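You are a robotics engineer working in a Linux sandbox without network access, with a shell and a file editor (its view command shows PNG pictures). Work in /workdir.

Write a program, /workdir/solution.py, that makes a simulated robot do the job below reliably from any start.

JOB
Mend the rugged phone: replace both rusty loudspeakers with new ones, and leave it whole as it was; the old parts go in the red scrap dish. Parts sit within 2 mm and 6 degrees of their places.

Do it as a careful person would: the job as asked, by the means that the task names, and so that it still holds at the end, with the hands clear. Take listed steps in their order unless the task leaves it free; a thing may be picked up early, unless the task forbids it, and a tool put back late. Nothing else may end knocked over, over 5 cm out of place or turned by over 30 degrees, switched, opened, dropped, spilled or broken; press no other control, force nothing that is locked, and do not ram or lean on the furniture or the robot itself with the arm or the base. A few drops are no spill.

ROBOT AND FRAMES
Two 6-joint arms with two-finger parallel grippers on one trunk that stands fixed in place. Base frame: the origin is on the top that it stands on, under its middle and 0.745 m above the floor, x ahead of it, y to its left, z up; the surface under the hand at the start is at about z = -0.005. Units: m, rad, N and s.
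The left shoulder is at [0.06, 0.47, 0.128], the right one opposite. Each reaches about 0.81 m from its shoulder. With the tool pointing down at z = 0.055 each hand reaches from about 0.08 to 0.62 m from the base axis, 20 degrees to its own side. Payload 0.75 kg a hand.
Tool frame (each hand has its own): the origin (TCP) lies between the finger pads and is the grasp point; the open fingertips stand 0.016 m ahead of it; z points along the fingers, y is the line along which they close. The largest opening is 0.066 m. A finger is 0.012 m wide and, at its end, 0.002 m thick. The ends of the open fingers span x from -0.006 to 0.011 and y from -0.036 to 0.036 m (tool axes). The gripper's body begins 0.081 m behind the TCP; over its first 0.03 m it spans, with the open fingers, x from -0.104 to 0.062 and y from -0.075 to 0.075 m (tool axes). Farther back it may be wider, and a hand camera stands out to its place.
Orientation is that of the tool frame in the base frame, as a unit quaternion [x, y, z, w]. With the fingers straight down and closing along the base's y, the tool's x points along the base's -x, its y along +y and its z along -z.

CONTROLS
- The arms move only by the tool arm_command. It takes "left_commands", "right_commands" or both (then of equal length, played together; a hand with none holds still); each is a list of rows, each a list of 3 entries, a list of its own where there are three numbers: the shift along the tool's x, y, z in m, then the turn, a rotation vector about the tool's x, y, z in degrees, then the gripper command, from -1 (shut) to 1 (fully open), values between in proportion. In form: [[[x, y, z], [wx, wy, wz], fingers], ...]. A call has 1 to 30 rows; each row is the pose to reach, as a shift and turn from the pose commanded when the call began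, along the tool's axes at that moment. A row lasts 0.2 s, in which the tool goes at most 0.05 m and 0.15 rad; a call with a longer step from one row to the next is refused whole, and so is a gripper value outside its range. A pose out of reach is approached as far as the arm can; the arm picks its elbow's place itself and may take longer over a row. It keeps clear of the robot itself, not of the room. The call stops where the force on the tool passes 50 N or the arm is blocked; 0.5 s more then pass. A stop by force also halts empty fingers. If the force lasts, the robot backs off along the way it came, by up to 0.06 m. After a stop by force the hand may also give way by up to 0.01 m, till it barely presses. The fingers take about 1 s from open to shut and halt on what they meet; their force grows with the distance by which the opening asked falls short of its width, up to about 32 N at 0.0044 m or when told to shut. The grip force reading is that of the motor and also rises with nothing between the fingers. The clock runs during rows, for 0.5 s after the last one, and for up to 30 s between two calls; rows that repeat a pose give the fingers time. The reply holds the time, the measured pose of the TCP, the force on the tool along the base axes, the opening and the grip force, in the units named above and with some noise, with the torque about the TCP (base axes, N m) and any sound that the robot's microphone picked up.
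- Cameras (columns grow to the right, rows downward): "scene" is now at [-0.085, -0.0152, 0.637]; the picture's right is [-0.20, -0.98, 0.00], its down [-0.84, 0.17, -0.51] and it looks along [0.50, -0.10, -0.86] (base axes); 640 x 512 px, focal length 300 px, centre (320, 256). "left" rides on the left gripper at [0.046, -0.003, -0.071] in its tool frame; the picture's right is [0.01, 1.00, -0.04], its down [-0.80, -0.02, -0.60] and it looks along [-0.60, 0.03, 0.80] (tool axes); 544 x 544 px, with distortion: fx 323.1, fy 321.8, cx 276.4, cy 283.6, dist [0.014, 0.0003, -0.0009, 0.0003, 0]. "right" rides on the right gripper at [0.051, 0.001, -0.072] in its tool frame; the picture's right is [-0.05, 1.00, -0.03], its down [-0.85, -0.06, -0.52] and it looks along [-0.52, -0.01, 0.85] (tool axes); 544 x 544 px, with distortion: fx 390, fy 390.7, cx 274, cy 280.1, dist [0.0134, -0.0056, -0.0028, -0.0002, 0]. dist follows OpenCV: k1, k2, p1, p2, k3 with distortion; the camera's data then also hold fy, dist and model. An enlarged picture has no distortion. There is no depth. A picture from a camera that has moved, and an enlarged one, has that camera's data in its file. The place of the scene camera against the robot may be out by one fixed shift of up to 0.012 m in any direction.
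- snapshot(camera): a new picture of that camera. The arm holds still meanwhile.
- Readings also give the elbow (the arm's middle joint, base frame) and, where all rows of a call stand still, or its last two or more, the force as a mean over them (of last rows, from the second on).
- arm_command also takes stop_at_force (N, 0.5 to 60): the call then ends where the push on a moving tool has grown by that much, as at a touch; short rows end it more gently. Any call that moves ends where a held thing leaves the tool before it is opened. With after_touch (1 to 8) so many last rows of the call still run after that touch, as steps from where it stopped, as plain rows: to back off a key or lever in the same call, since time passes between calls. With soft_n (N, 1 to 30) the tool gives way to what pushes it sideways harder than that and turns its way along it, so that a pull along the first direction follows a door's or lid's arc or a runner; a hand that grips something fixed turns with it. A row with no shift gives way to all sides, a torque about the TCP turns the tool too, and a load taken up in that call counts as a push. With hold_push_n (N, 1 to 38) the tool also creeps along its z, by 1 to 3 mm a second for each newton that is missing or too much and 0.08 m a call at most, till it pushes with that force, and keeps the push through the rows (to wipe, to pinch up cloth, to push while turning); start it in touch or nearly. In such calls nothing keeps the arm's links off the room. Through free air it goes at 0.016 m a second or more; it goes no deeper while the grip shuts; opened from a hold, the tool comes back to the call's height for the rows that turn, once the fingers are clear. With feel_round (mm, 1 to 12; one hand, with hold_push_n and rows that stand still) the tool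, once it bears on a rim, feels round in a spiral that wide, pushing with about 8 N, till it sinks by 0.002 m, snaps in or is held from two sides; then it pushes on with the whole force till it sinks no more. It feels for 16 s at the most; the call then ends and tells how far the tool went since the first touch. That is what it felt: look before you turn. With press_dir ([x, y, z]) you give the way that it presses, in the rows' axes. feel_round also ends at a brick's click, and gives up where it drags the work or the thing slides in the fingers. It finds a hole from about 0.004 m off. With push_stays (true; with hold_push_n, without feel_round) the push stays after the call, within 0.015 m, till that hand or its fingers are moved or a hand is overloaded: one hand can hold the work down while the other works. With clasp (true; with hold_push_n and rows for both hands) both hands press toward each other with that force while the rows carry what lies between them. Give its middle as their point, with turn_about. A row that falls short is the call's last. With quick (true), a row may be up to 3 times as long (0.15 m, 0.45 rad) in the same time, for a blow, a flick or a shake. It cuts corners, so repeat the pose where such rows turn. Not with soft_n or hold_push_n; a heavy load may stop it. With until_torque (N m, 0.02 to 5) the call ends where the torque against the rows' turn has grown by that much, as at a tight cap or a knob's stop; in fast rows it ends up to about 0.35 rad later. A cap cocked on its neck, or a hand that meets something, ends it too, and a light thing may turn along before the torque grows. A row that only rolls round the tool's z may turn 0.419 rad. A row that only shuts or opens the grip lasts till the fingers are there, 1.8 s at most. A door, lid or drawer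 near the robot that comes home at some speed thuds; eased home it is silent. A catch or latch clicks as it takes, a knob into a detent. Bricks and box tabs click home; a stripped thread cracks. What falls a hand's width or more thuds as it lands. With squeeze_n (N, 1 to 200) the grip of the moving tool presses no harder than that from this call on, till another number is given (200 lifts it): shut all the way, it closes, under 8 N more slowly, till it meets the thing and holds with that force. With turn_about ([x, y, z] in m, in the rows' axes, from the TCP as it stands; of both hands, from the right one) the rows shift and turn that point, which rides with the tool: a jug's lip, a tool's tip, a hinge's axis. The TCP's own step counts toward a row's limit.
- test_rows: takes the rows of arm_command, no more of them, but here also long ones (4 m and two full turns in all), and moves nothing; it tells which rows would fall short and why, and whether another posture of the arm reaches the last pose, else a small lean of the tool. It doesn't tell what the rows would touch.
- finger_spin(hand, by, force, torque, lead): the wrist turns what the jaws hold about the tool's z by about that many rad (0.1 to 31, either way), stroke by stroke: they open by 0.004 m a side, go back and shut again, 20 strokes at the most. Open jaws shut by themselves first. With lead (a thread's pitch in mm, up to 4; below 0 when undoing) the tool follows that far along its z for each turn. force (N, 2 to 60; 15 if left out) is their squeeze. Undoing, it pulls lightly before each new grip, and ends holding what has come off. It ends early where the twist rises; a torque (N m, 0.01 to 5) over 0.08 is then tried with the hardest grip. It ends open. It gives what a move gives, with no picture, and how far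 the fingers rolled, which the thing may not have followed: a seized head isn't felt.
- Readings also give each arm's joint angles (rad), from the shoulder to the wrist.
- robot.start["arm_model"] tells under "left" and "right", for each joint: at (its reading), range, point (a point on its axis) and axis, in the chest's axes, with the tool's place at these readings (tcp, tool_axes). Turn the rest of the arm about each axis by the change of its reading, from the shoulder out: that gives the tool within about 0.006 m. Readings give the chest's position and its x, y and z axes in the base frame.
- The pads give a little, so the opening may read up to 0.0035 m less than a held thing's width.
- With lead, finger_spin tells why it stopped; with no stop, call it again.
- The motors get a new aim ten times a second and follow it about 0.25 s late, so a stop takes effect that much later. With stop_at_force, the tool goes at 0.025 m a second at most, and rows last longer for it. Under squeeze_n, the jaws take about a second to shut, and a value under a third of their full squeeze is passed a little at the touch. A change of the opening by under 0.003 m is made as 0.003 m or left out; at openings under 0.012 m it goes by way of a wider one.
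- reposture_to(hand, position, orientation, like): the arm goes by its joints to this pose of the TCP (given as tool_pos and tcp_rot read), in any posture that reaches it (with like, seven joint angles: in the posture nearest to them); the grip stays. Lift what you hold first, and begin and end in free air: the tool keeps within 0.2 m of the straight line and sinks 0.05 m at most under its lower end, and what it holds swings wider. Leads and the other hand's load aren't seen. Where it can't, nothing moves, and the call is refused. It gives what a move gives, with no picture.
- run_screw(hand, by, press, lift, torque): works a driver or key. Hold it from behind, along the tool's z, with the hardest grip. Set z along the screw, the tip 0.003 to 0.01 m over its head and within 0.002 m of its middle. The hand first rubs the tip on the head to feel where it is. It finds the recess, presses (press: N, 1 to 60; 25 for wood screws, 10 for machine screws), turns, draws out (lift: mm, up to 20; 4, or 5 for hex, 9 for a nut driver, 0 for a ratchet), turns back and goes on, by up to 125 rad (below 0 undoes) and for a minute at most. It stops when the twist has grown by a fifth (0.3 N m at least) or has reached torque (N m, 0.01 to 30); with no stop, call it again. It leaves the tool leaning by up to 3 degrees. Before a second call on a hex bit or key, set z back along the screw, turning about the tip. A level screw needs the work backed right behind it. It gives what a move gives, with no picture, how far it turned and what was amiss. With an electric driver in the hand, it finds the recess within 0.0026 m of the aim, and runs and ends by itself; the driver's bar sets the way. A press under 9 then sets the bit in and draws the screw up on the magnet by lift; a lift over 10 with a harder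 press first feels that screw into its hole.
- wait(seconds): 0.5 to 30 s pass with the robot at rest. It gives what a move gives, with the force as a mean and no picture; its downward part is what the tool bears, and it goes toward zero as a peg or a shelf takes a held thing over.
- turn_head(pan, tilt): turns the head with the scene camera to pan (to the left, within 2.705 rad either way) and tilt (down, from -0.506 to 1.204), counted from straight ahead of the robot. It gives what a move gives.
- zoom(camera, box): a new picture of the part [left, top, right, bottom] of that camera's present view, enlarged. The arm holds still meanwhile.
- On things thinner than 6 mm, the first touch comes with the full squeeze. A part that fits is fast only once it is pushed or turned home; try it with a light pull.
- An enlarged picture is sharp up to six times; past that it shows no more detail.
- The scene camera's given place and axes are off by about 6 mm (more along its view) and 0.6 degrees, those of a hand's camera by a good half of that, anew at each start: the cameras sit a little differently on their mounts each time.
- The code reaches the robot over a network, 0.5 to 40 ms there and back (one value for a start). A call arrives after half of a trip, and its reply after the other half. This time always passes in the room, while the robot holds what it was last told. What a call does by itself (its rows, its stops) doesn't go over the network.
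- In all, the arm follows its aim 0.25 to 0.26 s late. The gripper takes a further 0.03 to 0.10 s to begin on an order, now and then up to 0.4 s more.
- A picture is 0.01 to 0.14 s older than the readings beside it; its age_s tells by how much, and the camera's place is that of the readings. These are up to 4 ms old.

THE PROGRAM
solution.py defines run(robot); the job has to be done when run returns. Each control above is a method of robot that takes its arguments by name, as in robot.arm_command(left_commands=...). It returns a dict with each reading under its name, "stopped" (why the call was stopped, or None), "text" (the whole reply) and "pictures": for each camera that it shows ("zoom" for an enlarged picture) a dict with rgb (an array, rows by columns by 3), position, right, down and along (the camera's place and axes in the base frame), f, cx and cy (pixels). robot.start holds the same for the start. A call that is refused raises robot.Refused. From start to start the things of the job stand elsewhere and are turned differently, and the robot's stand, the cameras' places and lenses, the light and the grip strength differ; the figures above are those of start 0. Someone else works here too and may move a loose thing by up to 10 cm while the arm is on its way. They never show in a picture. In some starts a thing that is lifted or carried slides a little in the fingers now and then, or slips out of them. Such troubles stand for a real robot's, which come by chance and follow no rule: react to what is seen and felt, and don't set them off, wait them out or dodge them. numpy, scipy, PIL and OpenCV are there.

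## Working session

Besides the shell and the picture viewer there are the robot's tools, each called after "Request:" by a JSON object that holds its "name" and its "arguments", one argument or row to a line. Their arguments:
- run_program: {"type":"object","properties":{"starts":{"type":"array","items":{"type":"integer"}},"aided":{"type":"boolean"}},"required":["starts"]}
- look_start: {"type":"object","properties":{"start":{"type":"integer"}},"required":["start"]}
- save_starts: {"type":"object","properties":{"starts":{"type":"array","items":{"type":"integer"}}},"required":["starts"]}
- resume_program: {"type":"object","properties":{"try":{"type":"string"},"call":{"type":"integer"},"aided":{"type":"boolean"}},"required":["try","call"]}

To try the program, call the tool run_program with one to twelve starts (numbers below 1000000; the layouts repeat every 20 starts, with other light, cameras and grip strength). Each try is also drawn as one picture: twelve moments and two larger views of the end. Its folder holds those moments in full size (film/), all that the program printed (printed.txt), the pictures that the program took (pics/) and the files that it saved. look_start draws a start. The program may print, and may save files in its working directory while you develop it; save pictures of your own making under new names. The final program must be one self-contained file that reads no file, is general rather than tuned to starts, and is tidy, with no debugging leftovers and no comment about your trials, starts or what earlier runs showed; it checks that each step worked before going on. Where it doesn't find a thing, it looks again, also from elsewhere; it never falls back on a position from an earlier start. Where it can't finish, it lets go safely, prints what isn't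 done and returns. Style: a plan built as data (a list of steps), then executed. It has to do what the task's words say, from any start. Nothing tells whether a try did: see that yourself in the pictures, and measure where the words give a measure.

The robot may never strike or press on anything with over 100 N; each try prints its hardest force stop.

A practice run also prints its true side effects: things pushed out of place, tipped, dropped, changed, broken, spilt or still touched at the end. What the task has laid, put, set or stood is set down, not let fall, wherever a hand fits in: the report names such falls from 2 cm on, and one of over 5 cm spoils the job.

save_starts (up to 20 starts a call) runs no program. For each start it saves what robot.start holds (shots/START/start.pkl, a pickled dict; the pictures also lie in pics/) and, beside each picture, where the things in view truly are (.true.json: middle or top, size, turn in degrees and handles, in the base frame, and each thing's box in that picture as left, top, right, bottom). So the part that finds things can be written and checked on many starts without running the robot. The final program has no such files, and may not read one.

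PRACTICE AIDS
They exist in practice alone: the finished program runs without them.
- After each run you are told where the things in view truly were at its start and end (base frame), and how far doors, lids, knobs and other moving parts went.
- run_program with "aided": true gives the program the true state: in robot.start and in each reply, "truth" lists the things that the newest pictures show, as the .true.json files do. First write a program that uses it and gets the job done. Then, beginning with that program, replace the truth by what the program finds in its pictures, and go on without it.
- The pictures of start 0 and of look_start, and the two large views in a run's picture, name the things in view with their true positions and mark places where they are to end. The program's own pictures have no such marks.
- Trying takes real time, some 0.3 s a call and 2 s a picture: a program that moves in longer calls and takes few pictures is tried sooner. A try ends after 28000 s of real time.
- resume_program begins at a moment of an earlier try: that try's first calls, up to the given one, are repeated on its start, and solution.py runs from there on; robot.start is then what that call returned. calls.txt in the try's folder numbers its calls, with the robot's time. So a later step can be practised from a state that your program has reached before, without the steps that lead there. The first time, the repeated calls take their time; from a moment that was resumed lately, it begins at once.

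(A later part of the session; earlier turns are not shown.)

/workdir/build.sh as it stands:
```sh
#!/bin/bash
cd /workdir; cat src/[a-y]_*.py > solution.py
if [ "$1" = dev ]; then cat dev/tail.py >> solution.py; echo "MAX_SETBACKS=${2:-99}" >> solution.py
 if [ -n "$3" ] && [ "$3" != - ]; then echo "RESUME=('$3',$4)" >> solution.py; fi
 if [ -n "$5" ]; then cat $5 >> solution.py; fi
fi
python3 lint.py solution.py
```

```bash
cd /workdir && ./build.sh dev 8 && wc -l src/*.py solution.py
```

```text
    77 src/a_head.py
   221 src/b_vision.py
    48 src/c_shapes.py
    77 src/d_things.py
   382 src/e_arm.py
    60 src/f_scene.py
   463 src/g_job.py
  1421 solution.py
  2749 total
```

```bash
cd /workdir && cat src/g_job.py
```

```text
# ------------------------------------------------------------------- the job

SEATS = ((-47, 0, SEAT_Z, 0), (21, 0, SEAT_Z, 180))  # the contacts face the battery between them
PAD_GIVE = 0.001
LEANS = (0, 8, 16, 24, 32)
TIPPING = (-35, 47)  # the hand's lean before and after it tips a loudspeaker over
TRIES = 14

Way = namedtuple("Way", "strain arm grip goal")  # grip: heading and lean; goal: an index


class Job:
    """The steps of the repair.  Each looks first, and returns True once its aim is met."""

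    def __init__(self, robot):
        self.link = Link(robot)
        self.arms = [Arm(self.link, side) for side in ("left", "right")]
        self.scene = None
        self.phone, self.cover = Thing("phone", PHONE), Thing("cover", COVER)
        self.dish = Thing("scrap dish", DISH)
        self.rusty = [Thing("rusty loudspeaker", RUSTY, *toppled(RUST, BROWN)) for _ in range(2)]
        self.new = [Thing("new loudspeaker", NEW, *toppled(BLACK, DARK)) for _ in range(2)]
        self.parts = [self.phone, self.cover, *self.rusty, *self.new]
        self.sized = False  # the parts' size has been felt
        self.pressed = set()

    def latched(self):
        """Whether the cover is fast: it pops as it comes off, and snaps as it goes home."""
        return self.link.heard.rfind("snap") >= self.link.heard.rfind("pop")

    def holder_of(self, thing):
        return next((arm for arm in self.arms if arm.load is thing), None)

    # Finding things

    def resize(self, scale):
        for part in self.parts:
            part.scale = scale

    def survey(self, *things):
        """Clear the view, and find things that are needed."""
        for arm in self.arms:
            arm.park()
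        self.scene.refresh()
        for thing in things:
            if not self.find(thing):
                raise Setback(f"the {thing.name} is nowhere to be seen")

    def find(self, thing):
        """Look for a thing unless it is in a hand; tell whether its place is known."""
        if self.holder_of(thing):
            return True
        for view, guess in self.sightings(thing):
            T, agreement = thing.recognise(view, guess, 35, range(-30, 31, 6))
            if agreement > 0.65 and abs(T[2, 3]) < 0.09:
                self.note(thing, T)
                return True
        thing.seen, thing.shape = None, thing.shapes[0]
        return False

    def sightings(self, thing):
        """Views with a likely pose of a thing: from the scene camera, then from the hands."""
        others = [self.cover] if thing is self.phone else [part for part in self.parts if part.name == thing.name]
        others = [other for other in others if other is not thing and other.seen is not None]
        yield from self.scene.sightings(thing, others)
        middle = Scene.MIDDLE if thing.pose is None else nudge(*thing.pose[:2, 3] / MM)
        for arm in self.arms:
            view = arm.peer(middle)
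            for other in others:
                view.hide(other.corners(other.seen, 2.2 if other.small else 1))
            for guess in thing.candidates(view, middle, 120):
                yield view, guess

    def note(self, thing, T):
        """Keep a pose that was found, at the height of what the thing lies on."""
        phone = self.phone
        if thing is self.dish:
            thing.seen, ratio = self.scene.ground(T, 0)
            thing.scale *= ratio
        elif thing is phone:
            thing.seen = self.scene.ground(T, 0)[0]
        elif thing is self.cover and self.latched():
            thing.level = SEAT_Z * thing.scale
            thing.seen, ratio = self.scene.ground(T, thing.level)
            phone.pose = phone.seen = raised(thing.seen, -thing.level)
            if not self.sized:
                self.resize(thing.scale * ratio)
        else:
            for half, level in ((COVER.half, SEAT_Z), (PHONE.half, 12), (np.inf, 2)):
                thing.level = level * thing.scale
                thing.seen = self.scene.ground(T, thing.level)[0]
                if (np.abs(difference(phone.seen, thing.seen)[:2]) < half * thing.scale).all():
                    break
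        thing.pose = thing.seen

    def room(self, moving):
        return self.scene.room([thing for thing in self.parts + [self.dish]
                                if thing.seen is not None and thing is not moving])

    def relay_places(self, thing):
        """Free poses, at one spot that both arms reach."""
        room, needed = self.room(thing), 38 + thing.shapes[0].half[0]

        def cost(T):
            reach = max(np.linalg.norm((T[:3, 3] - arm.chain.shoulder)[:2]) for arm in self.arms)
            return (max(0, needed - room(T[:3, 3])) + max(0, reach - 0.53) * 400
                    + max(0, 0.19 - np.hypot(*T[:2, 3])) * 400 + distance(T, self.phone.seen) * 30)

        spot = min((nudge(x, y) for x, y in product(range(150, 360, 5), range(-90, 91, 5))), key=cost)
        return [spot @ nudge(about_z=heading) for heading in range(0, 360, 20)]

    def side_place(self, arm, extent=(-45, 45), leans=()):
        """A pose for the load on the arm's own side, with room so far along it and for these leans."""
        room, side = self.room(arm.load), np.sign(arm.chain.shoulder[1])
        spine = np.outer(np.linspace(*extent, 9), (MM, 0, 0))
        grips = [arm.grip] + [stance(0, lean) for lean in leans]

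        def cost(T):
            return (max(0, 58 - room(apply(T, spine)).min()) + distance(T, self.phone.seen) * 30
                    + 3 * max(arm.chain.strain(T @ grip) for grip in grips))

        return min((nudge(x, side * y, about_z=heading) for x, y, heading
                    in product(range(180, 331, 15), range(170, 441, 15), range(0, 360, 20))), key=cost)

    # Carrying

    def easiest(self, thing, start, goals):
        """The Way to take a thing from a pose, or else from the hand it is in, to one of some goals."""
        carrier, ways = self.holder_of(thing), []
        if start is None:
            ways = [Way(carrier.chain.strain(goal @ carrier.grip), carrier, None, k)
                    for k, goal in enumerate(goals)]
        else:
            crosswise = thing.small and thing.misses % 3 == 2
            for heading, lean in product((90, 270) if crosswise else (0, 180), LEANS):
                grip = thing.grip(heading, lean)
                for arm in self.arms:
                    strain = arm.chain.strain(start @ grip)
                    ways += [Way(strain + arm.chain.strain(goal @ grip), arm, (heading, lean), k)
                             for k, goal in enumerate(goals)]
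        return min(ways, key=lambda way: way.strain)

    def fetch(self, thing, target, places):
        """Get a thing into a hand that can take it to one of these places on the target.

        Gives that place; or None, if the thing was only laid down on the way.
        """
        goals, carrier = [target.seen @ place for place in places], self.holder_of(thing)
        start = None if carrier else thing.seen
        way, stop = self.easiest(thing, start, goals), None
        if carrier and target is self.phone and not carrier.holds_true():
            way = way._replace(strain=np.inf)
        for relay in self.relay_places(thing) if thing.small or not carrier else [self.side_place(carrier)]:
            first = self.easiest(thing, start, [relay])
            strain = (20 if carrier else 2.5) + first.strain + self.easiest(thing, relay, goals).strain
            if strain < way.strain:
                way, stop = first._replace(strain=strain), relay
        if way.strain == np.inf:
            raise Setback(f"the {thing.name} or its place is out of reach")
        if not carrier:
            self.pick_up(way.arm, thing, *way.grip)
        if stop is not None:
            return self.lay_down(way.arm, stop)
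        return places[way.goal] if carrier else self.fetch(thing, target, places)

    def pick_up(self, arm, thing, heading, lean):
        arm.grasp(thing, heading, lean)
        self.pressed.discard(thing)
        thing.seen = None
        arm.rise(12, 3)
        if not arm.holds():
            raise Setback(f"the {thing.name} slipped out of the fingers")
        arm.look()

    def crossing(self, arm, goal):
        """How high the fingertips must be to carry their load to a pose."""
        way = np.linspace(arm.tip()[:3, 3], goal[:3, 3], 30)
        gaps = np.abs(apply(inverse(self.phone.seen), way)[:, :2]) / MM - PHONE.half
        over_phone = gaps.max(1).min() < 30 + 2 * arm.load.shapes[0].half[0]
        return (48 if over_phone else 30) + (0 if arm.load.small else 12) + arm.grip[2, 3] / MM

    def lay_down(self, arm, place):
        """Carry the load to a free place on the bench and set it down."""
        place = arm.upright(place)
        place[2, 3] = arm.mat
        goal = raised(place @ arm.grip, 14)
        arm.travel(goal, self.crossing(arm, goal))
        self.set_down(arm)

    def set_down(self, arm):
        thing = arm.load
        arm.lower(60)
        thing.pose = arm.tip() @ inverse(arm.hold)
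        arm.release(min(OPEN, arm.read("width") + 0.012))
        arm.rise(20)

    def turn_face_up(self, speaker):
        """Take a toppled loudspeaker to a free place, and tip it over until its grille is on top."""
        way = self.easiest(speaker, speaker.seen, [speaker.seen])
        arm = way.arm
        self.pick_up(arm, speaker, *way.grip)
        place = self.side_place(arm, (-80, 110), TIPPING)
        self.lay_down(arm, place)
        for _ in range(3):
            speaker.pose = place
            self.survey(speaker)
            if not speaker.shape.plain:
                break
            heading = 180 if abs(difference(place, speaker.seen)[5]) > 90 else 0
            self.pick_up(arm, speaker, heading, TIPPING[0])
            arm.move(raised(arm.tip(), 8) @ nudge(about_y=TIPPING[0] - TIPPING[1]))
            self.set_down(arm)

    # Steps

    def get_ready(self):
        """Look at the bench, and find each hand's fingertips in its camera."""
        self.scene = Scene(self.link)
        for arm in self.arms:
            arm.fingers(OPEN)
            for heading in (0, -30, 30):
                arm.travel(arm.home @ nudge(about_z=heading))
                if arm.calibrate():
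                    break
            else:
                raise Setback(f"the {arm.side} fingers are not clear in their camera")
        self.survey(self.cover, self.dish, *self.new)
        return True

    def open_phone(self):
        """Pull the cover off and lay it aside."""
        phone, cover = self.phone, self.cover
        self.survey(cover)
        arm = self.holder_of(cover)
        if not arm and not self.latched() and distance(cover.seen, phone.seen) > 0.11:
            self.survey(phone)
            for speaker, seat in zip(self.rusty, SEATS):
                speaker.pose = speaker.seen = phone.seen @ phone.place(*seat)
            return True
        arm = arm or self.pull_off_cover()
        self.lay_down(arm, self.side_place(arm))
        return False

    def pull_off_cover(self):
        """Lift the cover, with the other hand holding the phone down if need be; give the arm."""
        cover = self.cover
        arm, heading = min(product(self.arms, (0, 180)),
                           key=lambda way: way[0].chain.strain(cover.seen @ cover.grip(way[1], 30, 15))
                           + distance(way[0].home, cover.seen))
        arm.grasp(cover, heading, 30, 15)
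        if not self.pull(arm, 5):
            helper = self.arms[arm is self.arms[0]]
            self.pin(helper, heading + 180)
            if not self.pull(arm, 32):
                raise Setback("the cover does not come off")
            self.unpin(helper)
        cover.seen = None
        arm.rise(20, 4)
        if arm.holds():
            self.resize((arm.read("width") + PAD_GIVE) / (2 * COVER.half[1] * MM))
            self.sized = True
        arm.look()
        return arm

    def pull(self, arm, newtons):
        """Pull upward ever harder until the cover is heard to come free."""
        joints, height = arm.joints(), arm.tip()[2, 3]
        for force in np.arange(1, newtons + 1, 2):
            if not self.latched() or arm.tip()[2, 3] > height + 0.006:
                break
            arm.send([arm.strained(joints, force * UP)] * 2)
        if self.latched():
            arm.send([arm.chain.order(joints)] * 2)
        return not self.latched()

    def pin(self, arm, heading):
        """Hold the phone down by a jaw of its holder, leaning away from the other hand."""
        cover = self.cover
        jaw = cover.place(heading=heading) @ cover.place(-JAW_X, 0, JAW_Z - SEAT_Z) @ stance(0, 30, -45)
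        arm.fingers(OPEN)
        arm.hover(cover, jaw @ nudge(20, 20, -30), 33)
        arm.align(cover, jaw, 2, above=8)
        arm.fingers(0)
        arm.lower(18)
        arm.press(20)

    def unpin(self, arm):
        arm.relax()
        arm.rise(6)
        arm.move(arm.tip() @ nudge(20, 20, -70))
        arm.park()

    def next_of(self, speakers, done, goal):
        """The loudspeaker to deal with next: one that is in a hand, or the nearest to a goal."""
        loose = [speaker for speaker in speakers if speaker not in done]
        if not loose:
            raise Setback("a loudspeaker is nowhere to be seen")
        return min(loose, key=lambda speaker: 0 if self.holder_of(speaker) else distance(speaker.seen, goal))

    def scrap(self, count):
        """Take a rusty loudspeaker to the dish, until so many lie in it."""
        dish = self.dish
        self.survey(self.phone, dish)
        speakers = list(filter(self.find, self.rusty))
        scrapped = [speaker for speaker in speakers if speaker.seen is not None
                    and np.abs(difference(dish.seen, speaker.seen)[:2]).max() < 38 * dish.scale]
        if len(scrapped) >= count:
            return True
        speaker = self.next_of(speakers, scrapped, dish.seen)
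        places = [dish.place(heading=heading) @ dish.place(x, 0, 3)
                  for heading, x in product(range(0, 360, 90), (-17, 17))]
        for other in scrapped:
            gaps = [distance(dish.seen @ place, other.seen) for place in places]
            places = [place for place, gap in zip(places, gaps) if gap > max(gaps) - MM]
        place = self.fetch(speaker, dish, places)
        if place is not None:
            arm = self.holder_of(speaker)
            mat = arm.mat
            arm.hover(dish, place @ arm.grip, 32, self.crossing(arm, dish.seen))
            goal = dish.pose @ place
            goal[2, 3] = mat + 0.016
            arm.move(goal @ arm.grip, 8)
            self.set_down(arm)
        return False

    def fit_speaker(self, count):
        """Put a new loudspeaker in a free seat and press it home, until so many are fitted."""
        phone = self.phone
        self.survey(phone)
        speakers = list(filter(self.find, self.new))
        fitted = {seat: speaker for seat, speaker in product(SEATS, self.pressed.intersection(speakers))
                  if (self.seat_error(speaker, phone.place(*seat))[[0, 1, 5]] < (3.5, 3.5, 6)).all()}
        if len(fitted) >= count:
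            return True
        seat = phone.place(*next(seat for seat in SEATS if seat not in fitted))
        self.mount(self.next_of(speakers, fitted.values(), phone.seen @ seat), seat, 14)
        return False

    def close_phone(self):
        """Put the cover back and press it until it snaps home."""
        self.survey(self.cover)
        if self.latched():
            return True
        self.survey(self.phone)
        self.mount(self.cover, self.phone.place(z=SEAT_Z), 40)
        return False

    def seat_error(self, thing, seat):
        return np.abs(difference(self.phone.pose @ seat, thing.pose))

    def mount(self, thing, seat, newtons):
        """Bring a thing one stage nearer to being fast in its seat."""
        if thing.shape.plain and not self.holder_of(thing):
            self.turn_face_up(thing)
        elif self.fetch(thing, self.phone, [seat]) is not None:
            arm = self.holder_of(thing)
            arm.hover(self.phone, seat @ arm.hold, 24, self.crossing(arm, self.phone.seen))
            self.insert(arm, seat)
            self.press_home(arm, thing, seat, newtons)

    def insert(self, arm, seat):
        """Lower the load into its seat from just over it, until it is seen to be down."""
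        phone, thing = self.phone, arm.load
        seated = (1.5, 1.5, 1.4, 3, 5, 4) if thing.small else (0.9, 0.9, 2.3, 2, 2, 0.8)

        def over(height):
            return phone.pose @ raised(seat, height) @ arm.hold

        arm.move(over(12), 6)
        arm.locate(phone)
        for _ in range(4):
            arm.move(over(4.5), 3)
            for _ in range(3):
                arm.settle(over(4.5), 0.45, 1.1)
                arm.locate(phone)
                if distance(over(4.5), arm.tip()) < 0.7 * MM:
                    break
            arm.lower(20, 1.5)
            for _ in range(4):
                arm.locate(phone)
                thing.pose, thing.level = arm.tip() @ inverse(arm.hold), seat[2, 3] / MM
                if (self.seat_error(thing, seat) < seated).all() or self.latched():
                    return arm.release(min(OPEN, arm.read("width") + 0.010))
                arm.slide(over(0))
            arm.relax()
            arm.rise(3)
        raise Setback(f"the {thing.name} does not go into its seat")

    def press_home(self, arm, thing, seat, newtons):
        """Press on a seated thing with the shut fingers, and see that it sits right."""
        heading = 0 if arm.grip[0, 0] < 0 else 180
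        tops = [thing.place(z=thing.shape.height) @ stance(heading, lean) for lean in LEANS]
        arm.rise(16)
        arm.fingers(OPEN)
        arm.align(thing, min(tops, key=lambda top: arm.chain.strain(thing.pose @ top)), 2.5, above=6)
        arm.fingers(0)
        arm.lower(18)
        arm.press(newtons, until=self.latched)
        arm.relax()
        arm.rise(12)
        arm.fingers(OPEN)
        view = arm.look()
        arm.locate(thing, view)
        view.hide(thing.corners(thing.pose))
        arm.locate(self.phone, view)
        if (self.seat_error(thing, seat) > (1.5, 1.5, 1, 3, 4, 4)).any():
            raise Setback(f"the {thing.name} does not sit right")
        self.pressed.add(thing)

    # Setbacks

    def recover(self):
        """Take the strain off the arms and lift the hands clear."""
        for arm in self.arms:
            if arm.load and not arm.holds():
                arm.load.pose, arm.load = arm.tip() @ inverse(arm.hold), None
            elif arm.load is self.cover and self.latched():
                arm.release()
        for arm in self.arms:
            if distance(arm.tip(), arm.home) > 0.02:
                arm.relax()
                arm.rise(10)

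    def stand_down(self, arm):
        """Set down what a hand still holds, and take the hand away."""
        if arm.load:
            self.lay_down(arm, self.side_place(arm))
        arm.park()


def attempt(action, *arguments):
    """Give what an action gives, or tell of its setback and give None."""
    try:
        return action(*arguments)
    except Setback as setback:
        print(f"Setback: {setback}.")
        return None


def run(robot):
    job = Job(robot)
    plan = [
        ("find the phone, the dish and the new loudspeakers", job.get_ready),
        ("take the cover off", job.open_phone),
        ("put the first rusty loudspeaker in the dish", job.scrap, 1),
        ("put the second rusty loudspeaker in the dish", job.scrap, 2),
        ("fit the first new loudspeaker", job.fit_speaker, 1),
        ("fit the second new loudspeaker", job.fit_speaker, 2),
        ("put the cover back", job.close_phone),
    ]
    for number, (_, step, *arguments) in enumerate(plan):
        for _ in range(TRIES):
            done = attempt(step, *arguments)
            if done:
                break
            if done is None:
                attempt(job.recover)
        else:
            for arm in job.arms:
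                attempt(job.stand_down, arm)
            print("Not done: " + "; ".join(entry[0] for entry in plan[number:]) + ".")
            return
    print("The phone is mended.")
```

```bash
cd /workdir && cat src/e_arm.py
```

```text
# ---------------------------------------------------------------------- arms

TIP = nudge(4, 0, 16)  # the middle between the fingertips, in the tool's frame
WRIST = (0, 0, -0.216)  # the wrist's centre, from the fingertips
ARM_LENGTH, OPEN = 0.606, 0.066
SAG = np.array([0, 45, 18, 20, 45, 0]) * 1e-3  # rad per metre of level lever
STICKING = np.array([6.5, 0, 7.3, 2.5, 2, 3.7]) * 1e-3  # rad
STICKING_LOADED = np.array([0, 25, 0, 0, 0, 0]) * 1e-3  # rad per metre of level lever
STIFFNESS = np.array([43, 265, 227, 78, 37, 10.4])  # N m per rad
FINGER = np.array([(5, 0, 0), (-5, 0, 0), (5, 1.5, 0), (17, 28.6, -60), (-25.5, 5.5, -60),
                   (-25.5, 40, -60)]) * MM  # its corners, from its tip


def open_finger_edges():
    y, edges = OPEN / 2 / MM, []
    for k in (-1, 1):
        edges += [straight((5.02, k * y, 0), (-5.02, k * y, 0), (0, -k, 0), DARK, 10),
                  straight((-5.02, k * y, 0), (-11.18, k * (y + 1.64), -18), (0, -k, 0), DARK, 10),
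                  straight((5.02, k * (y + 1.47), 0), (8.6, k * (y + 9.59), -18), (1, 0, 0), DARK, 10)]
    return np.vstack(edges) * np.r_[[MM] * 3, [1] * 9]


class Link:
    """Passes calls to the robot; keeps the newest readings and what was heard."""

    def __init__(self, robot):
        self.robot, self.readings, self.heard = robot, robot.start, ""

    def call(self, control, **arguments):
        try:
            reply = getattr(self.robot, control)(**arguments)
        except self.robot.Refused as refusal:
            raise Setback(f"{control} was refused: {refusal}")
        if "left_tool_pos" in reply:
            self.readings = reply
        self.heard += "".join(line for line in reply["text"].splitlines() if line.startswith("heard"))
        return reply


class Chain:
    """The kinematics of one arm, up to its fingertips."""

    def __init__(self, model, chest):
        self.used = np.linalg.norm(model["axis"], axis=1) > 0.5
        self.zero, self.limits, axes, points = (np.array(model[key], float)[self.used]
                                                for key in ("at", "range", "axis", "point"))
        self.axes, self.points = axes / np.linalg.norm(axes, axis=1)[:, None], points + chest
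        self.end = pose(turn(turn_vector(np.transpose(model["tool_axes"]))),
                        np.add(model["tcp"], chest)) @ TIP
        self.shoulder = np.r_[self.points[0, :2], self.points[1, 2]]

    def forward(self, joints):
        """The pose of the fingertips and its Jacobian."""
        T, axes, points = np.eye(4), [], []
        for axis, point, angle in zip(self.axes, self.points, joints - self.zero):
            axes.append(T[:3, :3] @ axis)
            points.append(apply(T, point))
            rotation = turn(axis * angle)
            T = T @ pose(rotation, point - rotation @ point)
        T = T @ self.end
        return T, np.hstack([np.cross(axes, T[:3, 3] - points), axes]).T

    def solve(self, goal, joints):
        for _ in range(40):
            T, jacobian = self.forward(joints)
            error = np.r_[goal[:3, 3] - T[:3, 3], turn_vector(goal[:3, :3] @ T[:3, :3].T)]
            if np.abs(error).max() < 1e-6:
                break
            step = np.linalg.solve(jacobian.T @ jacobian + 1e-6 * np.eye(6), jacobian.T @ error)
            joints = joints + step / max(1, np.abs(step).max() / 0.4)
        return joints

    def slack(self, joints):
        """How far each joint sags below its command, and how far it trails it by friction."""
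        levers = self.forward(joints)[1][2]
        return SAG * levers, STICKING + STICKING_LOADED * np.abs(levers)

    def order(self, joints, direction=0):
        """The command that takes the joints to these angles when they turn this way."""
        sag, sticking = self.slack(joints)
        return joints + sag + sticking * np.clip(direction, -1, 1)

    def twist(self, T):
        """How far the hand is turned out of the arm's plane, in rad."""
        out = apply(T, WRIST) - self.shoulder
        return np.angle(complex(*out[:2]) / complex(*-T[:2, 0]))

    def posture(self, T):
        """The joints for a pose, with the elbow up and the wrist not wound round."""
        out = apply(T, WRIST) - self.shoulder
        start = apply(self.end, WRIST) - self.shoulder
        swing = np.angle(complex(*out[:2]) / complex(*start[:2])) * self.axes[0, 2]
        joints = np.array([self.zero[0] + swing, 0.2, 1.6, 0, 1.3, 0])
        now, jacobian = self.forward(joints)
        joints[5] = (self.twist(now) - self.twist(T)) * np.sign(jacobian[5, 5])
        joints = self.solve(T, joints)
        if (np.abs(difference(self.forward(joints)[0], T)).max() > 1
                or (joints < self.limits[:, 0]).any() or (joints > self.limits[:, 1]).any()):
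            raise Setback("a pose is out of reach")
        return joints

    def strain(self, T):
        """How awkward it is to work at a pose and just above it."""
        out = apply(T, WRIST) - self.shoulder
        stretch, twist = np.linalg.norm(out + 0.04 * UP), abs(np.degrees(self.twist(T)))
        if not 0.2 < stretch < 0.58 or twist > 158:
            return np.inf
        level = np.hypot(*out[:2])
        slope = np.arctan2(out[2], level) - np.arccos(np.linalg.norm(out) / ARM_LENGTH)
        bend = T[:3, 2] @ np.r_[np.sin(slope) * out[:2] / level, -np.cos(slope)]
        if bend < 0.4:  # a nearly straight wrist cannot be steered
            return np.inf
        return (twist / 110) ** 4 + (max(0, stretch - 0.545) / 0.02) ** 2 + 5 * (1 + T[2, 2])


class Arm:
    """One arm with its hand and camera.  Its poses are those of the fingertips, as read."""

    def __init__(self, link, side):
        self.link, self.side = link, side
        self.chain = Chain(link.readings["arm_model"][side], link.readings["chest position"])
        self.home = nudge(240, np.sign(self.chain.shoulder[1]) * 400, 110) @ stance()
        self.aim = self.chain.forward(self.chain.order(self.joints()))[0]  # the commanded pose
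        self.opening = OPEN
        self.mount = None  # the fingertips in the camera's frame
        self.load = None  # the held thing
        self.grip, self.hold = None, None  # the fingertips in its frame, as meant and as measured
        self.mat, self.slant = 0.01, np.eye(3)  # the mat's height and tilt as this arm reads them

    def read(self, name):
        return np.array(self.link.readings[f"{self.side}_{name}"])

    def joints(self):
        """The joint angles, sharpened by the finer reading of the tool's position."""
        joints = self.read("joint angles")[self.chain.used]
        T, jacobian = self.chain.forward(joints)
        return joints + np.linalg.pinv(jacobian[:3]) @ (self.read("tool_pos") - apply(T, -TIP[:3, 3]))

    def tip(self):
        return self.chain.forward(self.joints())[0]

    def command(self, rows):
        reply = self.link.call("arm_command", **{f"{self.side}_commands": [
            [list(row[:3] * MM), list(row[3:]), 2 * self.opening / OPEN - 1] for row in rows]})
        self.aim = self.aim @ inverse(TIP) @ nudge(*rows[-1]) @ TIP
        if reply["stopped"]:
            self.aim = self.tip()
            raise Setback(reply["stopped"])

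    def send(self, path):
        """Command the poses of a list of joint angles."""
        poses, last = [], self.aim
        for T in (self.chain.forward(joints)[0] for joints in path):
            step = difference(last, T)
            parts = 1 + int(max(np.linalg.norm(step[:3]) / 42, np.linalg.norm(step[3:]) / 7.5))
            poses += [last @ nudge(*step * (k + 1) / parts) for k in range(parts)]
            last = T
        grain = np.r_[[0.1] * 3, [np.degrees(1e-3)] * 3]
        for first in range(0, len(poses), 22):
            self.command([np.round(difference(self.aim @ inverse(TIP), T @ inverse(TIP)) / grain) * grain
                          for T in poses[first:first + 22]])

    def learn(self, before):
        """Judge the commanded pose anew from where a free move has ended; give the correction."""
        joints = self.joints()
        command, (sag, sticking) = self.chain.solve(self.aim, joints), self.chain.slack(joints)
        ahead, moved = command - joints - sag, joints - before
        friction = np.where(np.abs(moved) > 1e-3, np.sign(moved) * sticking,
                            np.clip(ahead, -0.8 * sticking, 0.8 * sticking))
        aim = self.chain.forward(command - np.repeat([0.5, 0.25], 3) * (ahead - friction))[0]
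        correction, self.aim = aim @ inverse(self.aim), aim
        return correction

    def move(self, goal, step=30):
        """Take the fingertips along a straight line, step millimetres a row."""
        start, first, last = self.tip(), self.joints(), self.chain.posture(goal)
        count = 1 + int(max(np.linalg.norm(difference(start, goal)[:3]) / step,
                            np.abs(last - first).max() / 0.11))
        way = [first]
        for share in np.arange(1, count + 1) / count:
            joints = first + share * (last - first)
            for _ in range(5):
                T, jacobian = self.chain.forward(joints)
                joints[:3] += np.linalg.solve(jacobian[:3, :3], (start + share * (goal - start) - T)[:3, 3])
            way.append(joints)
        path = [self.chain.order(joints, change / 3e-3 * count)
                for joints, change in zip(way[1:], np.diff(way, axis=0))]
        self.send(path + path[-1:])
        self.learn(first if np.abs(last - first).max() < 0.2 else way[-2])

    def settle(self, goal, within, height):
        """Creep up to a pose, to within so many millimetres across and in height.

        The wrist, which sticks least, makes the small corrections.
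        """
        learnt = np.eye(4)
        for _ in range(12):
            joints = self.joints()
            T, jacobian = self.chain.forward(joints)
            shift, rotation = (goal - T)[:3, 3], turn_vector(goal[:3, :3] @ T[:3, :3].T)
            shift[2] *= abs(shift[2]) > height * MM
            coarse = shift[2] or np.linalg.norm(shift) > 3 * MM or np.hypot(*rotation[:2]) > 0.025
            if not coarse and np.linalg.norm(shift) < within * MM and abs(rotation[2]) < 0.012:
                return True
            change = np.linalg.solve(jacobian, np.r_[shift, rotation]) * bool(coarse)
            change[:3] *= np.abs(change[:3]) > (2e-3, 6e-4, 1.5e-3)
            wanted = np.r_[shift, rotation] - jacobian[:, :3] @ change[:3]
            change[3:] = np.linalg.solve(jacobian[[0, 1, 5], 3:], wanted[[0, 1, 5]])
            self.send([self.chain.order(joints + 0.8 * change, change / np.repeat([1e-4, 2e-3], 3))])
            learnt = self.learn(joints) @ learnt
        self.aim = inverse(learnt) @ self.aim
        return False

    def lower(self, depth, step=2.0):
        """Go down in small steps until the hand or its load bears on something."""
        start, joints = self.tip(), self.joints()
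        heights = [start[2, 3]]
        for drop in np.arange(step, depth, step):
            goal = self.chain.solve(raised(start, -drop), joints)
            self.send([self.chain.order(goal, (goal - joints) / 5e-4)])
            joints, force = goal, self.read("ft_force")[2]
            heights.append(self.tip()[2, 3])
            stalled = len(heights) > 3 and heights[-3] - heights[-1] < step * MM
            if force > 16 or (stalled and force > 6):
                return
        raise Setback("nothing was felt under the hand")

    def strained(self, joints, force):
        """The command that makes the hand, held at these joints, exert a force."""
        jacobian = self.chain.forward(joints)[1]
        change = np.linalg.solve(jacobian, np.r_[force, 0, 0, 0])
        return self.chain.order(joints, change / 0.2) + jacobian[:3].T @ force / STIFFNESS

    def press(self, newtons, until=lambda: False):
        """Press down ever harder, up to a force or until something has happened."""
        joints = self.joints()
        for force in np.arange(6, newtons + 20, 4):
            if self.read("ft_force")[2] > newtons or until():
                break
            self.send([self.strained(joints, -force * UP)] * 2)

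    def slide(self, goal):
        """Bearing down lightly, push ever harder toward a pose until the hand has nearly got there."""
        joints, start = self.joints(), self.tip()
        way = (goal - start)[:3, 3] * (1, 1, 0) / distance(goal, start)
        for force in np.arange(1, 7):
            self.send([self.strained(joints, force * way - 3 * UP)] * 2)
            shift = (self.tip() - start)[:3, 3]
            if shift @ way > 0.7 * distance(goal, start) or shift[2] < -1.5 * MM:
                break

    def relax(self):
        self.send([self.chain.order(self.joints())] * 2)

    def fingers(self, opening):
        if opening != self.opening:
            self.opening = opening
            self.command([np.zeros(6)])

    def holds(self):
        return self.load is not None and self.read("width") > 0.006

    def holds_true(self):
        """Whether the load sits so in the hand that it can be put in its seat."""
        error = np.abs(difference(self.grip, self.hold))
        return (not self.load.shape.plain and abs(self.hold[1, 1]) > 0.9
                and (error < (4, 4, 2.5, 8, 14, 8)).all())

    def release(self, opening=OPEN):
        self.relax()
        self.load = None
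        self.fingers(opening)

    def rise(self, millimetres, step=6):
        self.move(raised(self.tip(), millimetres), step)

    def travel(self, goal, height=70):
        """Go to a pose, crossing at least so many millimetres over the mat."""
        missing = lambda T: max(0, height + (self.mat - T[2, 3]) / MM)
        for _ in range(3):
            if missing(self.tip()) > 3:
                self.rise(missing(self.tip()), 15)
        self.move(raised(goal, missing(goal)))
        if missing(goal) > 3:
            self.move(goal, 15)

    def park(self):
        if distance(self.tip(), self.home) > 0.02:
            self.travel(self.home)

    def snapshot(self):
        return View(self.link.call("snapshot", camera=self.side)["pictures"][self.side])

    def calibrate(self):
        """Find the open fingertips in the hand camera's picture; tell whether that worked."""
        view, edges = self.snapshot(), open_finger_edges()
        guess = inverse(view.pose) @ self.tip()
        fits = [view.fit(guess @ nudge(*shift), lambda T, fine: edges, (30, 30, 30, 0.35, 0.35, 0.35),
                         (20, 14, 9, 5, 3, 2, 2)) for shift in product((-7, 0, 7), (-7, 0, 7), (-4, 4))]
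        self.mount, agreement = max(fits, key=lambda fit: fit[1])
        return agreement > 0.85

    def look(self):
        """A view from the hand without its fingers and load; the load's seat is measured anew."""
        view, tip = self.snapshot(), self.tip()
        view.pose = tip @ inverse(self.mount)
        for side in (-1, 1):
            view.hide(apply(tip, (FINGER + (0, self.read("width") / 2, 0)) * (1, side, 1)))
        if self.load and not self.load.shape.plain:
            T, agreement = self.load.measure(view, tip @ inverse(self.hold), 8)
            if agreement < 0.55:
                raise Setback(f"the {self.load.name} does not sit well in the hand")
            self.hold = inverse(T) @ tip
        if self.load:
            view.hide(self.load.corners(tip @ inverse(self.hold)))
        return view

    def peer(self, T):
        """A view of the bench round a pose, from high over it."""
        out = complex(*(T[:3, 3] - self.chain.shoulder)[:2])
        foot = nudge(*self.chain.shoulder[:2] / MM, about_z=np.angle(out, deg=True))
        self.travel(foot @ nudge(np.clip(abs(out) / MM - 40, 220, 470), 0, 130) @ stance())
        view = self.look()
        self.park()
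        return view

    def locate(self, thing, view=None, span=10, headings=range(-8, 9, 4)):
        """Measure a thing with the hand camera, in this arm's readings."""
        T, agreement = thing.recognise(view or self.look(), thing.pose, span, headings)
        if agreement < 0.6:
            raise Setback(f"the {thing.name} is not where it was")
        thing.pose, self.mat = T, T[2, 3] - thing.level * MM
        if T[2, 2] > 0.99 and not thing.shape.plain:
            self.slant = T[:3, :3] @ levelled(T)[:3, :3].T

    def upright(self, T):
        """A level pose as this arm would read it."""
        return pose(self.slant @ levelled(T)[:3, :3], T[:3, 3])

    def onto(self, thing, place, above=0):
        """The fingertips over a place on a thing; they do not follow a thing that lies aslant."""
        return raised(pose((self.upright(thing.pose) @ place)[:3, :3], (thing.pose @ place)[:3, 3]), above)

    def hover(self, thing, place, above=45, height=70):
        """Come over a place on a thing and measure the thing from there."""
        thing.pose = self.upright(thing.seen)
        thing.pose[2, 3] = self.mat + thing.level * MM
        self.travel(self.onto(thing, place, above), height)
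        self.locate(thing, span=35, headings=range(-16, 17, 4))

    def align(self, thing, place, within, above=0):
        """Bring the fingertips to a place on a thing, by eye."""
        self.move(self.onto(thing, place, above + 1), 6)
        for _ in range(4):
            if not self.settle(self.onto(thing, place, above), 0.7 * within, 0.8 * within):
                self.rise(3)
            self.locate(thing)
            error = np.abs(difference(self.onto(thing, place, above), self.tip()))
            if error[:3].max() < within and error[3:].max() < 4:
                return
        raise Setback(f"the hand does not come to rest at the {thing.name}")

    def grasp(self, thing, heading, lean, along=None):
        """Close the fingers on a thing, across a heading in its frame."""
        thing.misses += 1
        self.fingers(OPEN)
        self.hover(thing, thing.grip(heading, lean, along))
        opening = min(OPEN, thing.width(heading) + 0.010)
        self.fingers(opening)
        self.move(self.onto(thing, thing.grip(heading, lean, along), 22), 15)
        self.locate(thing)
        self.grip, width = thing.grip(heading, lean, along), thing.width(heading)
        self.align(thing, self.grip, (opening - width) / MM / 4, thing.shape.height)
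        self.align(thing, self.grip, 1)
        self.hold = inverse(thing.pose) @ self.tip()
        self.fingers(0)
        if not 0.88 < self.read("width") / width < 1.05:
            self.fingers(opening)
            raise Setback(f"the fingers missed the {thing.name}")
        self.load, thing.misses = thing, 0
```

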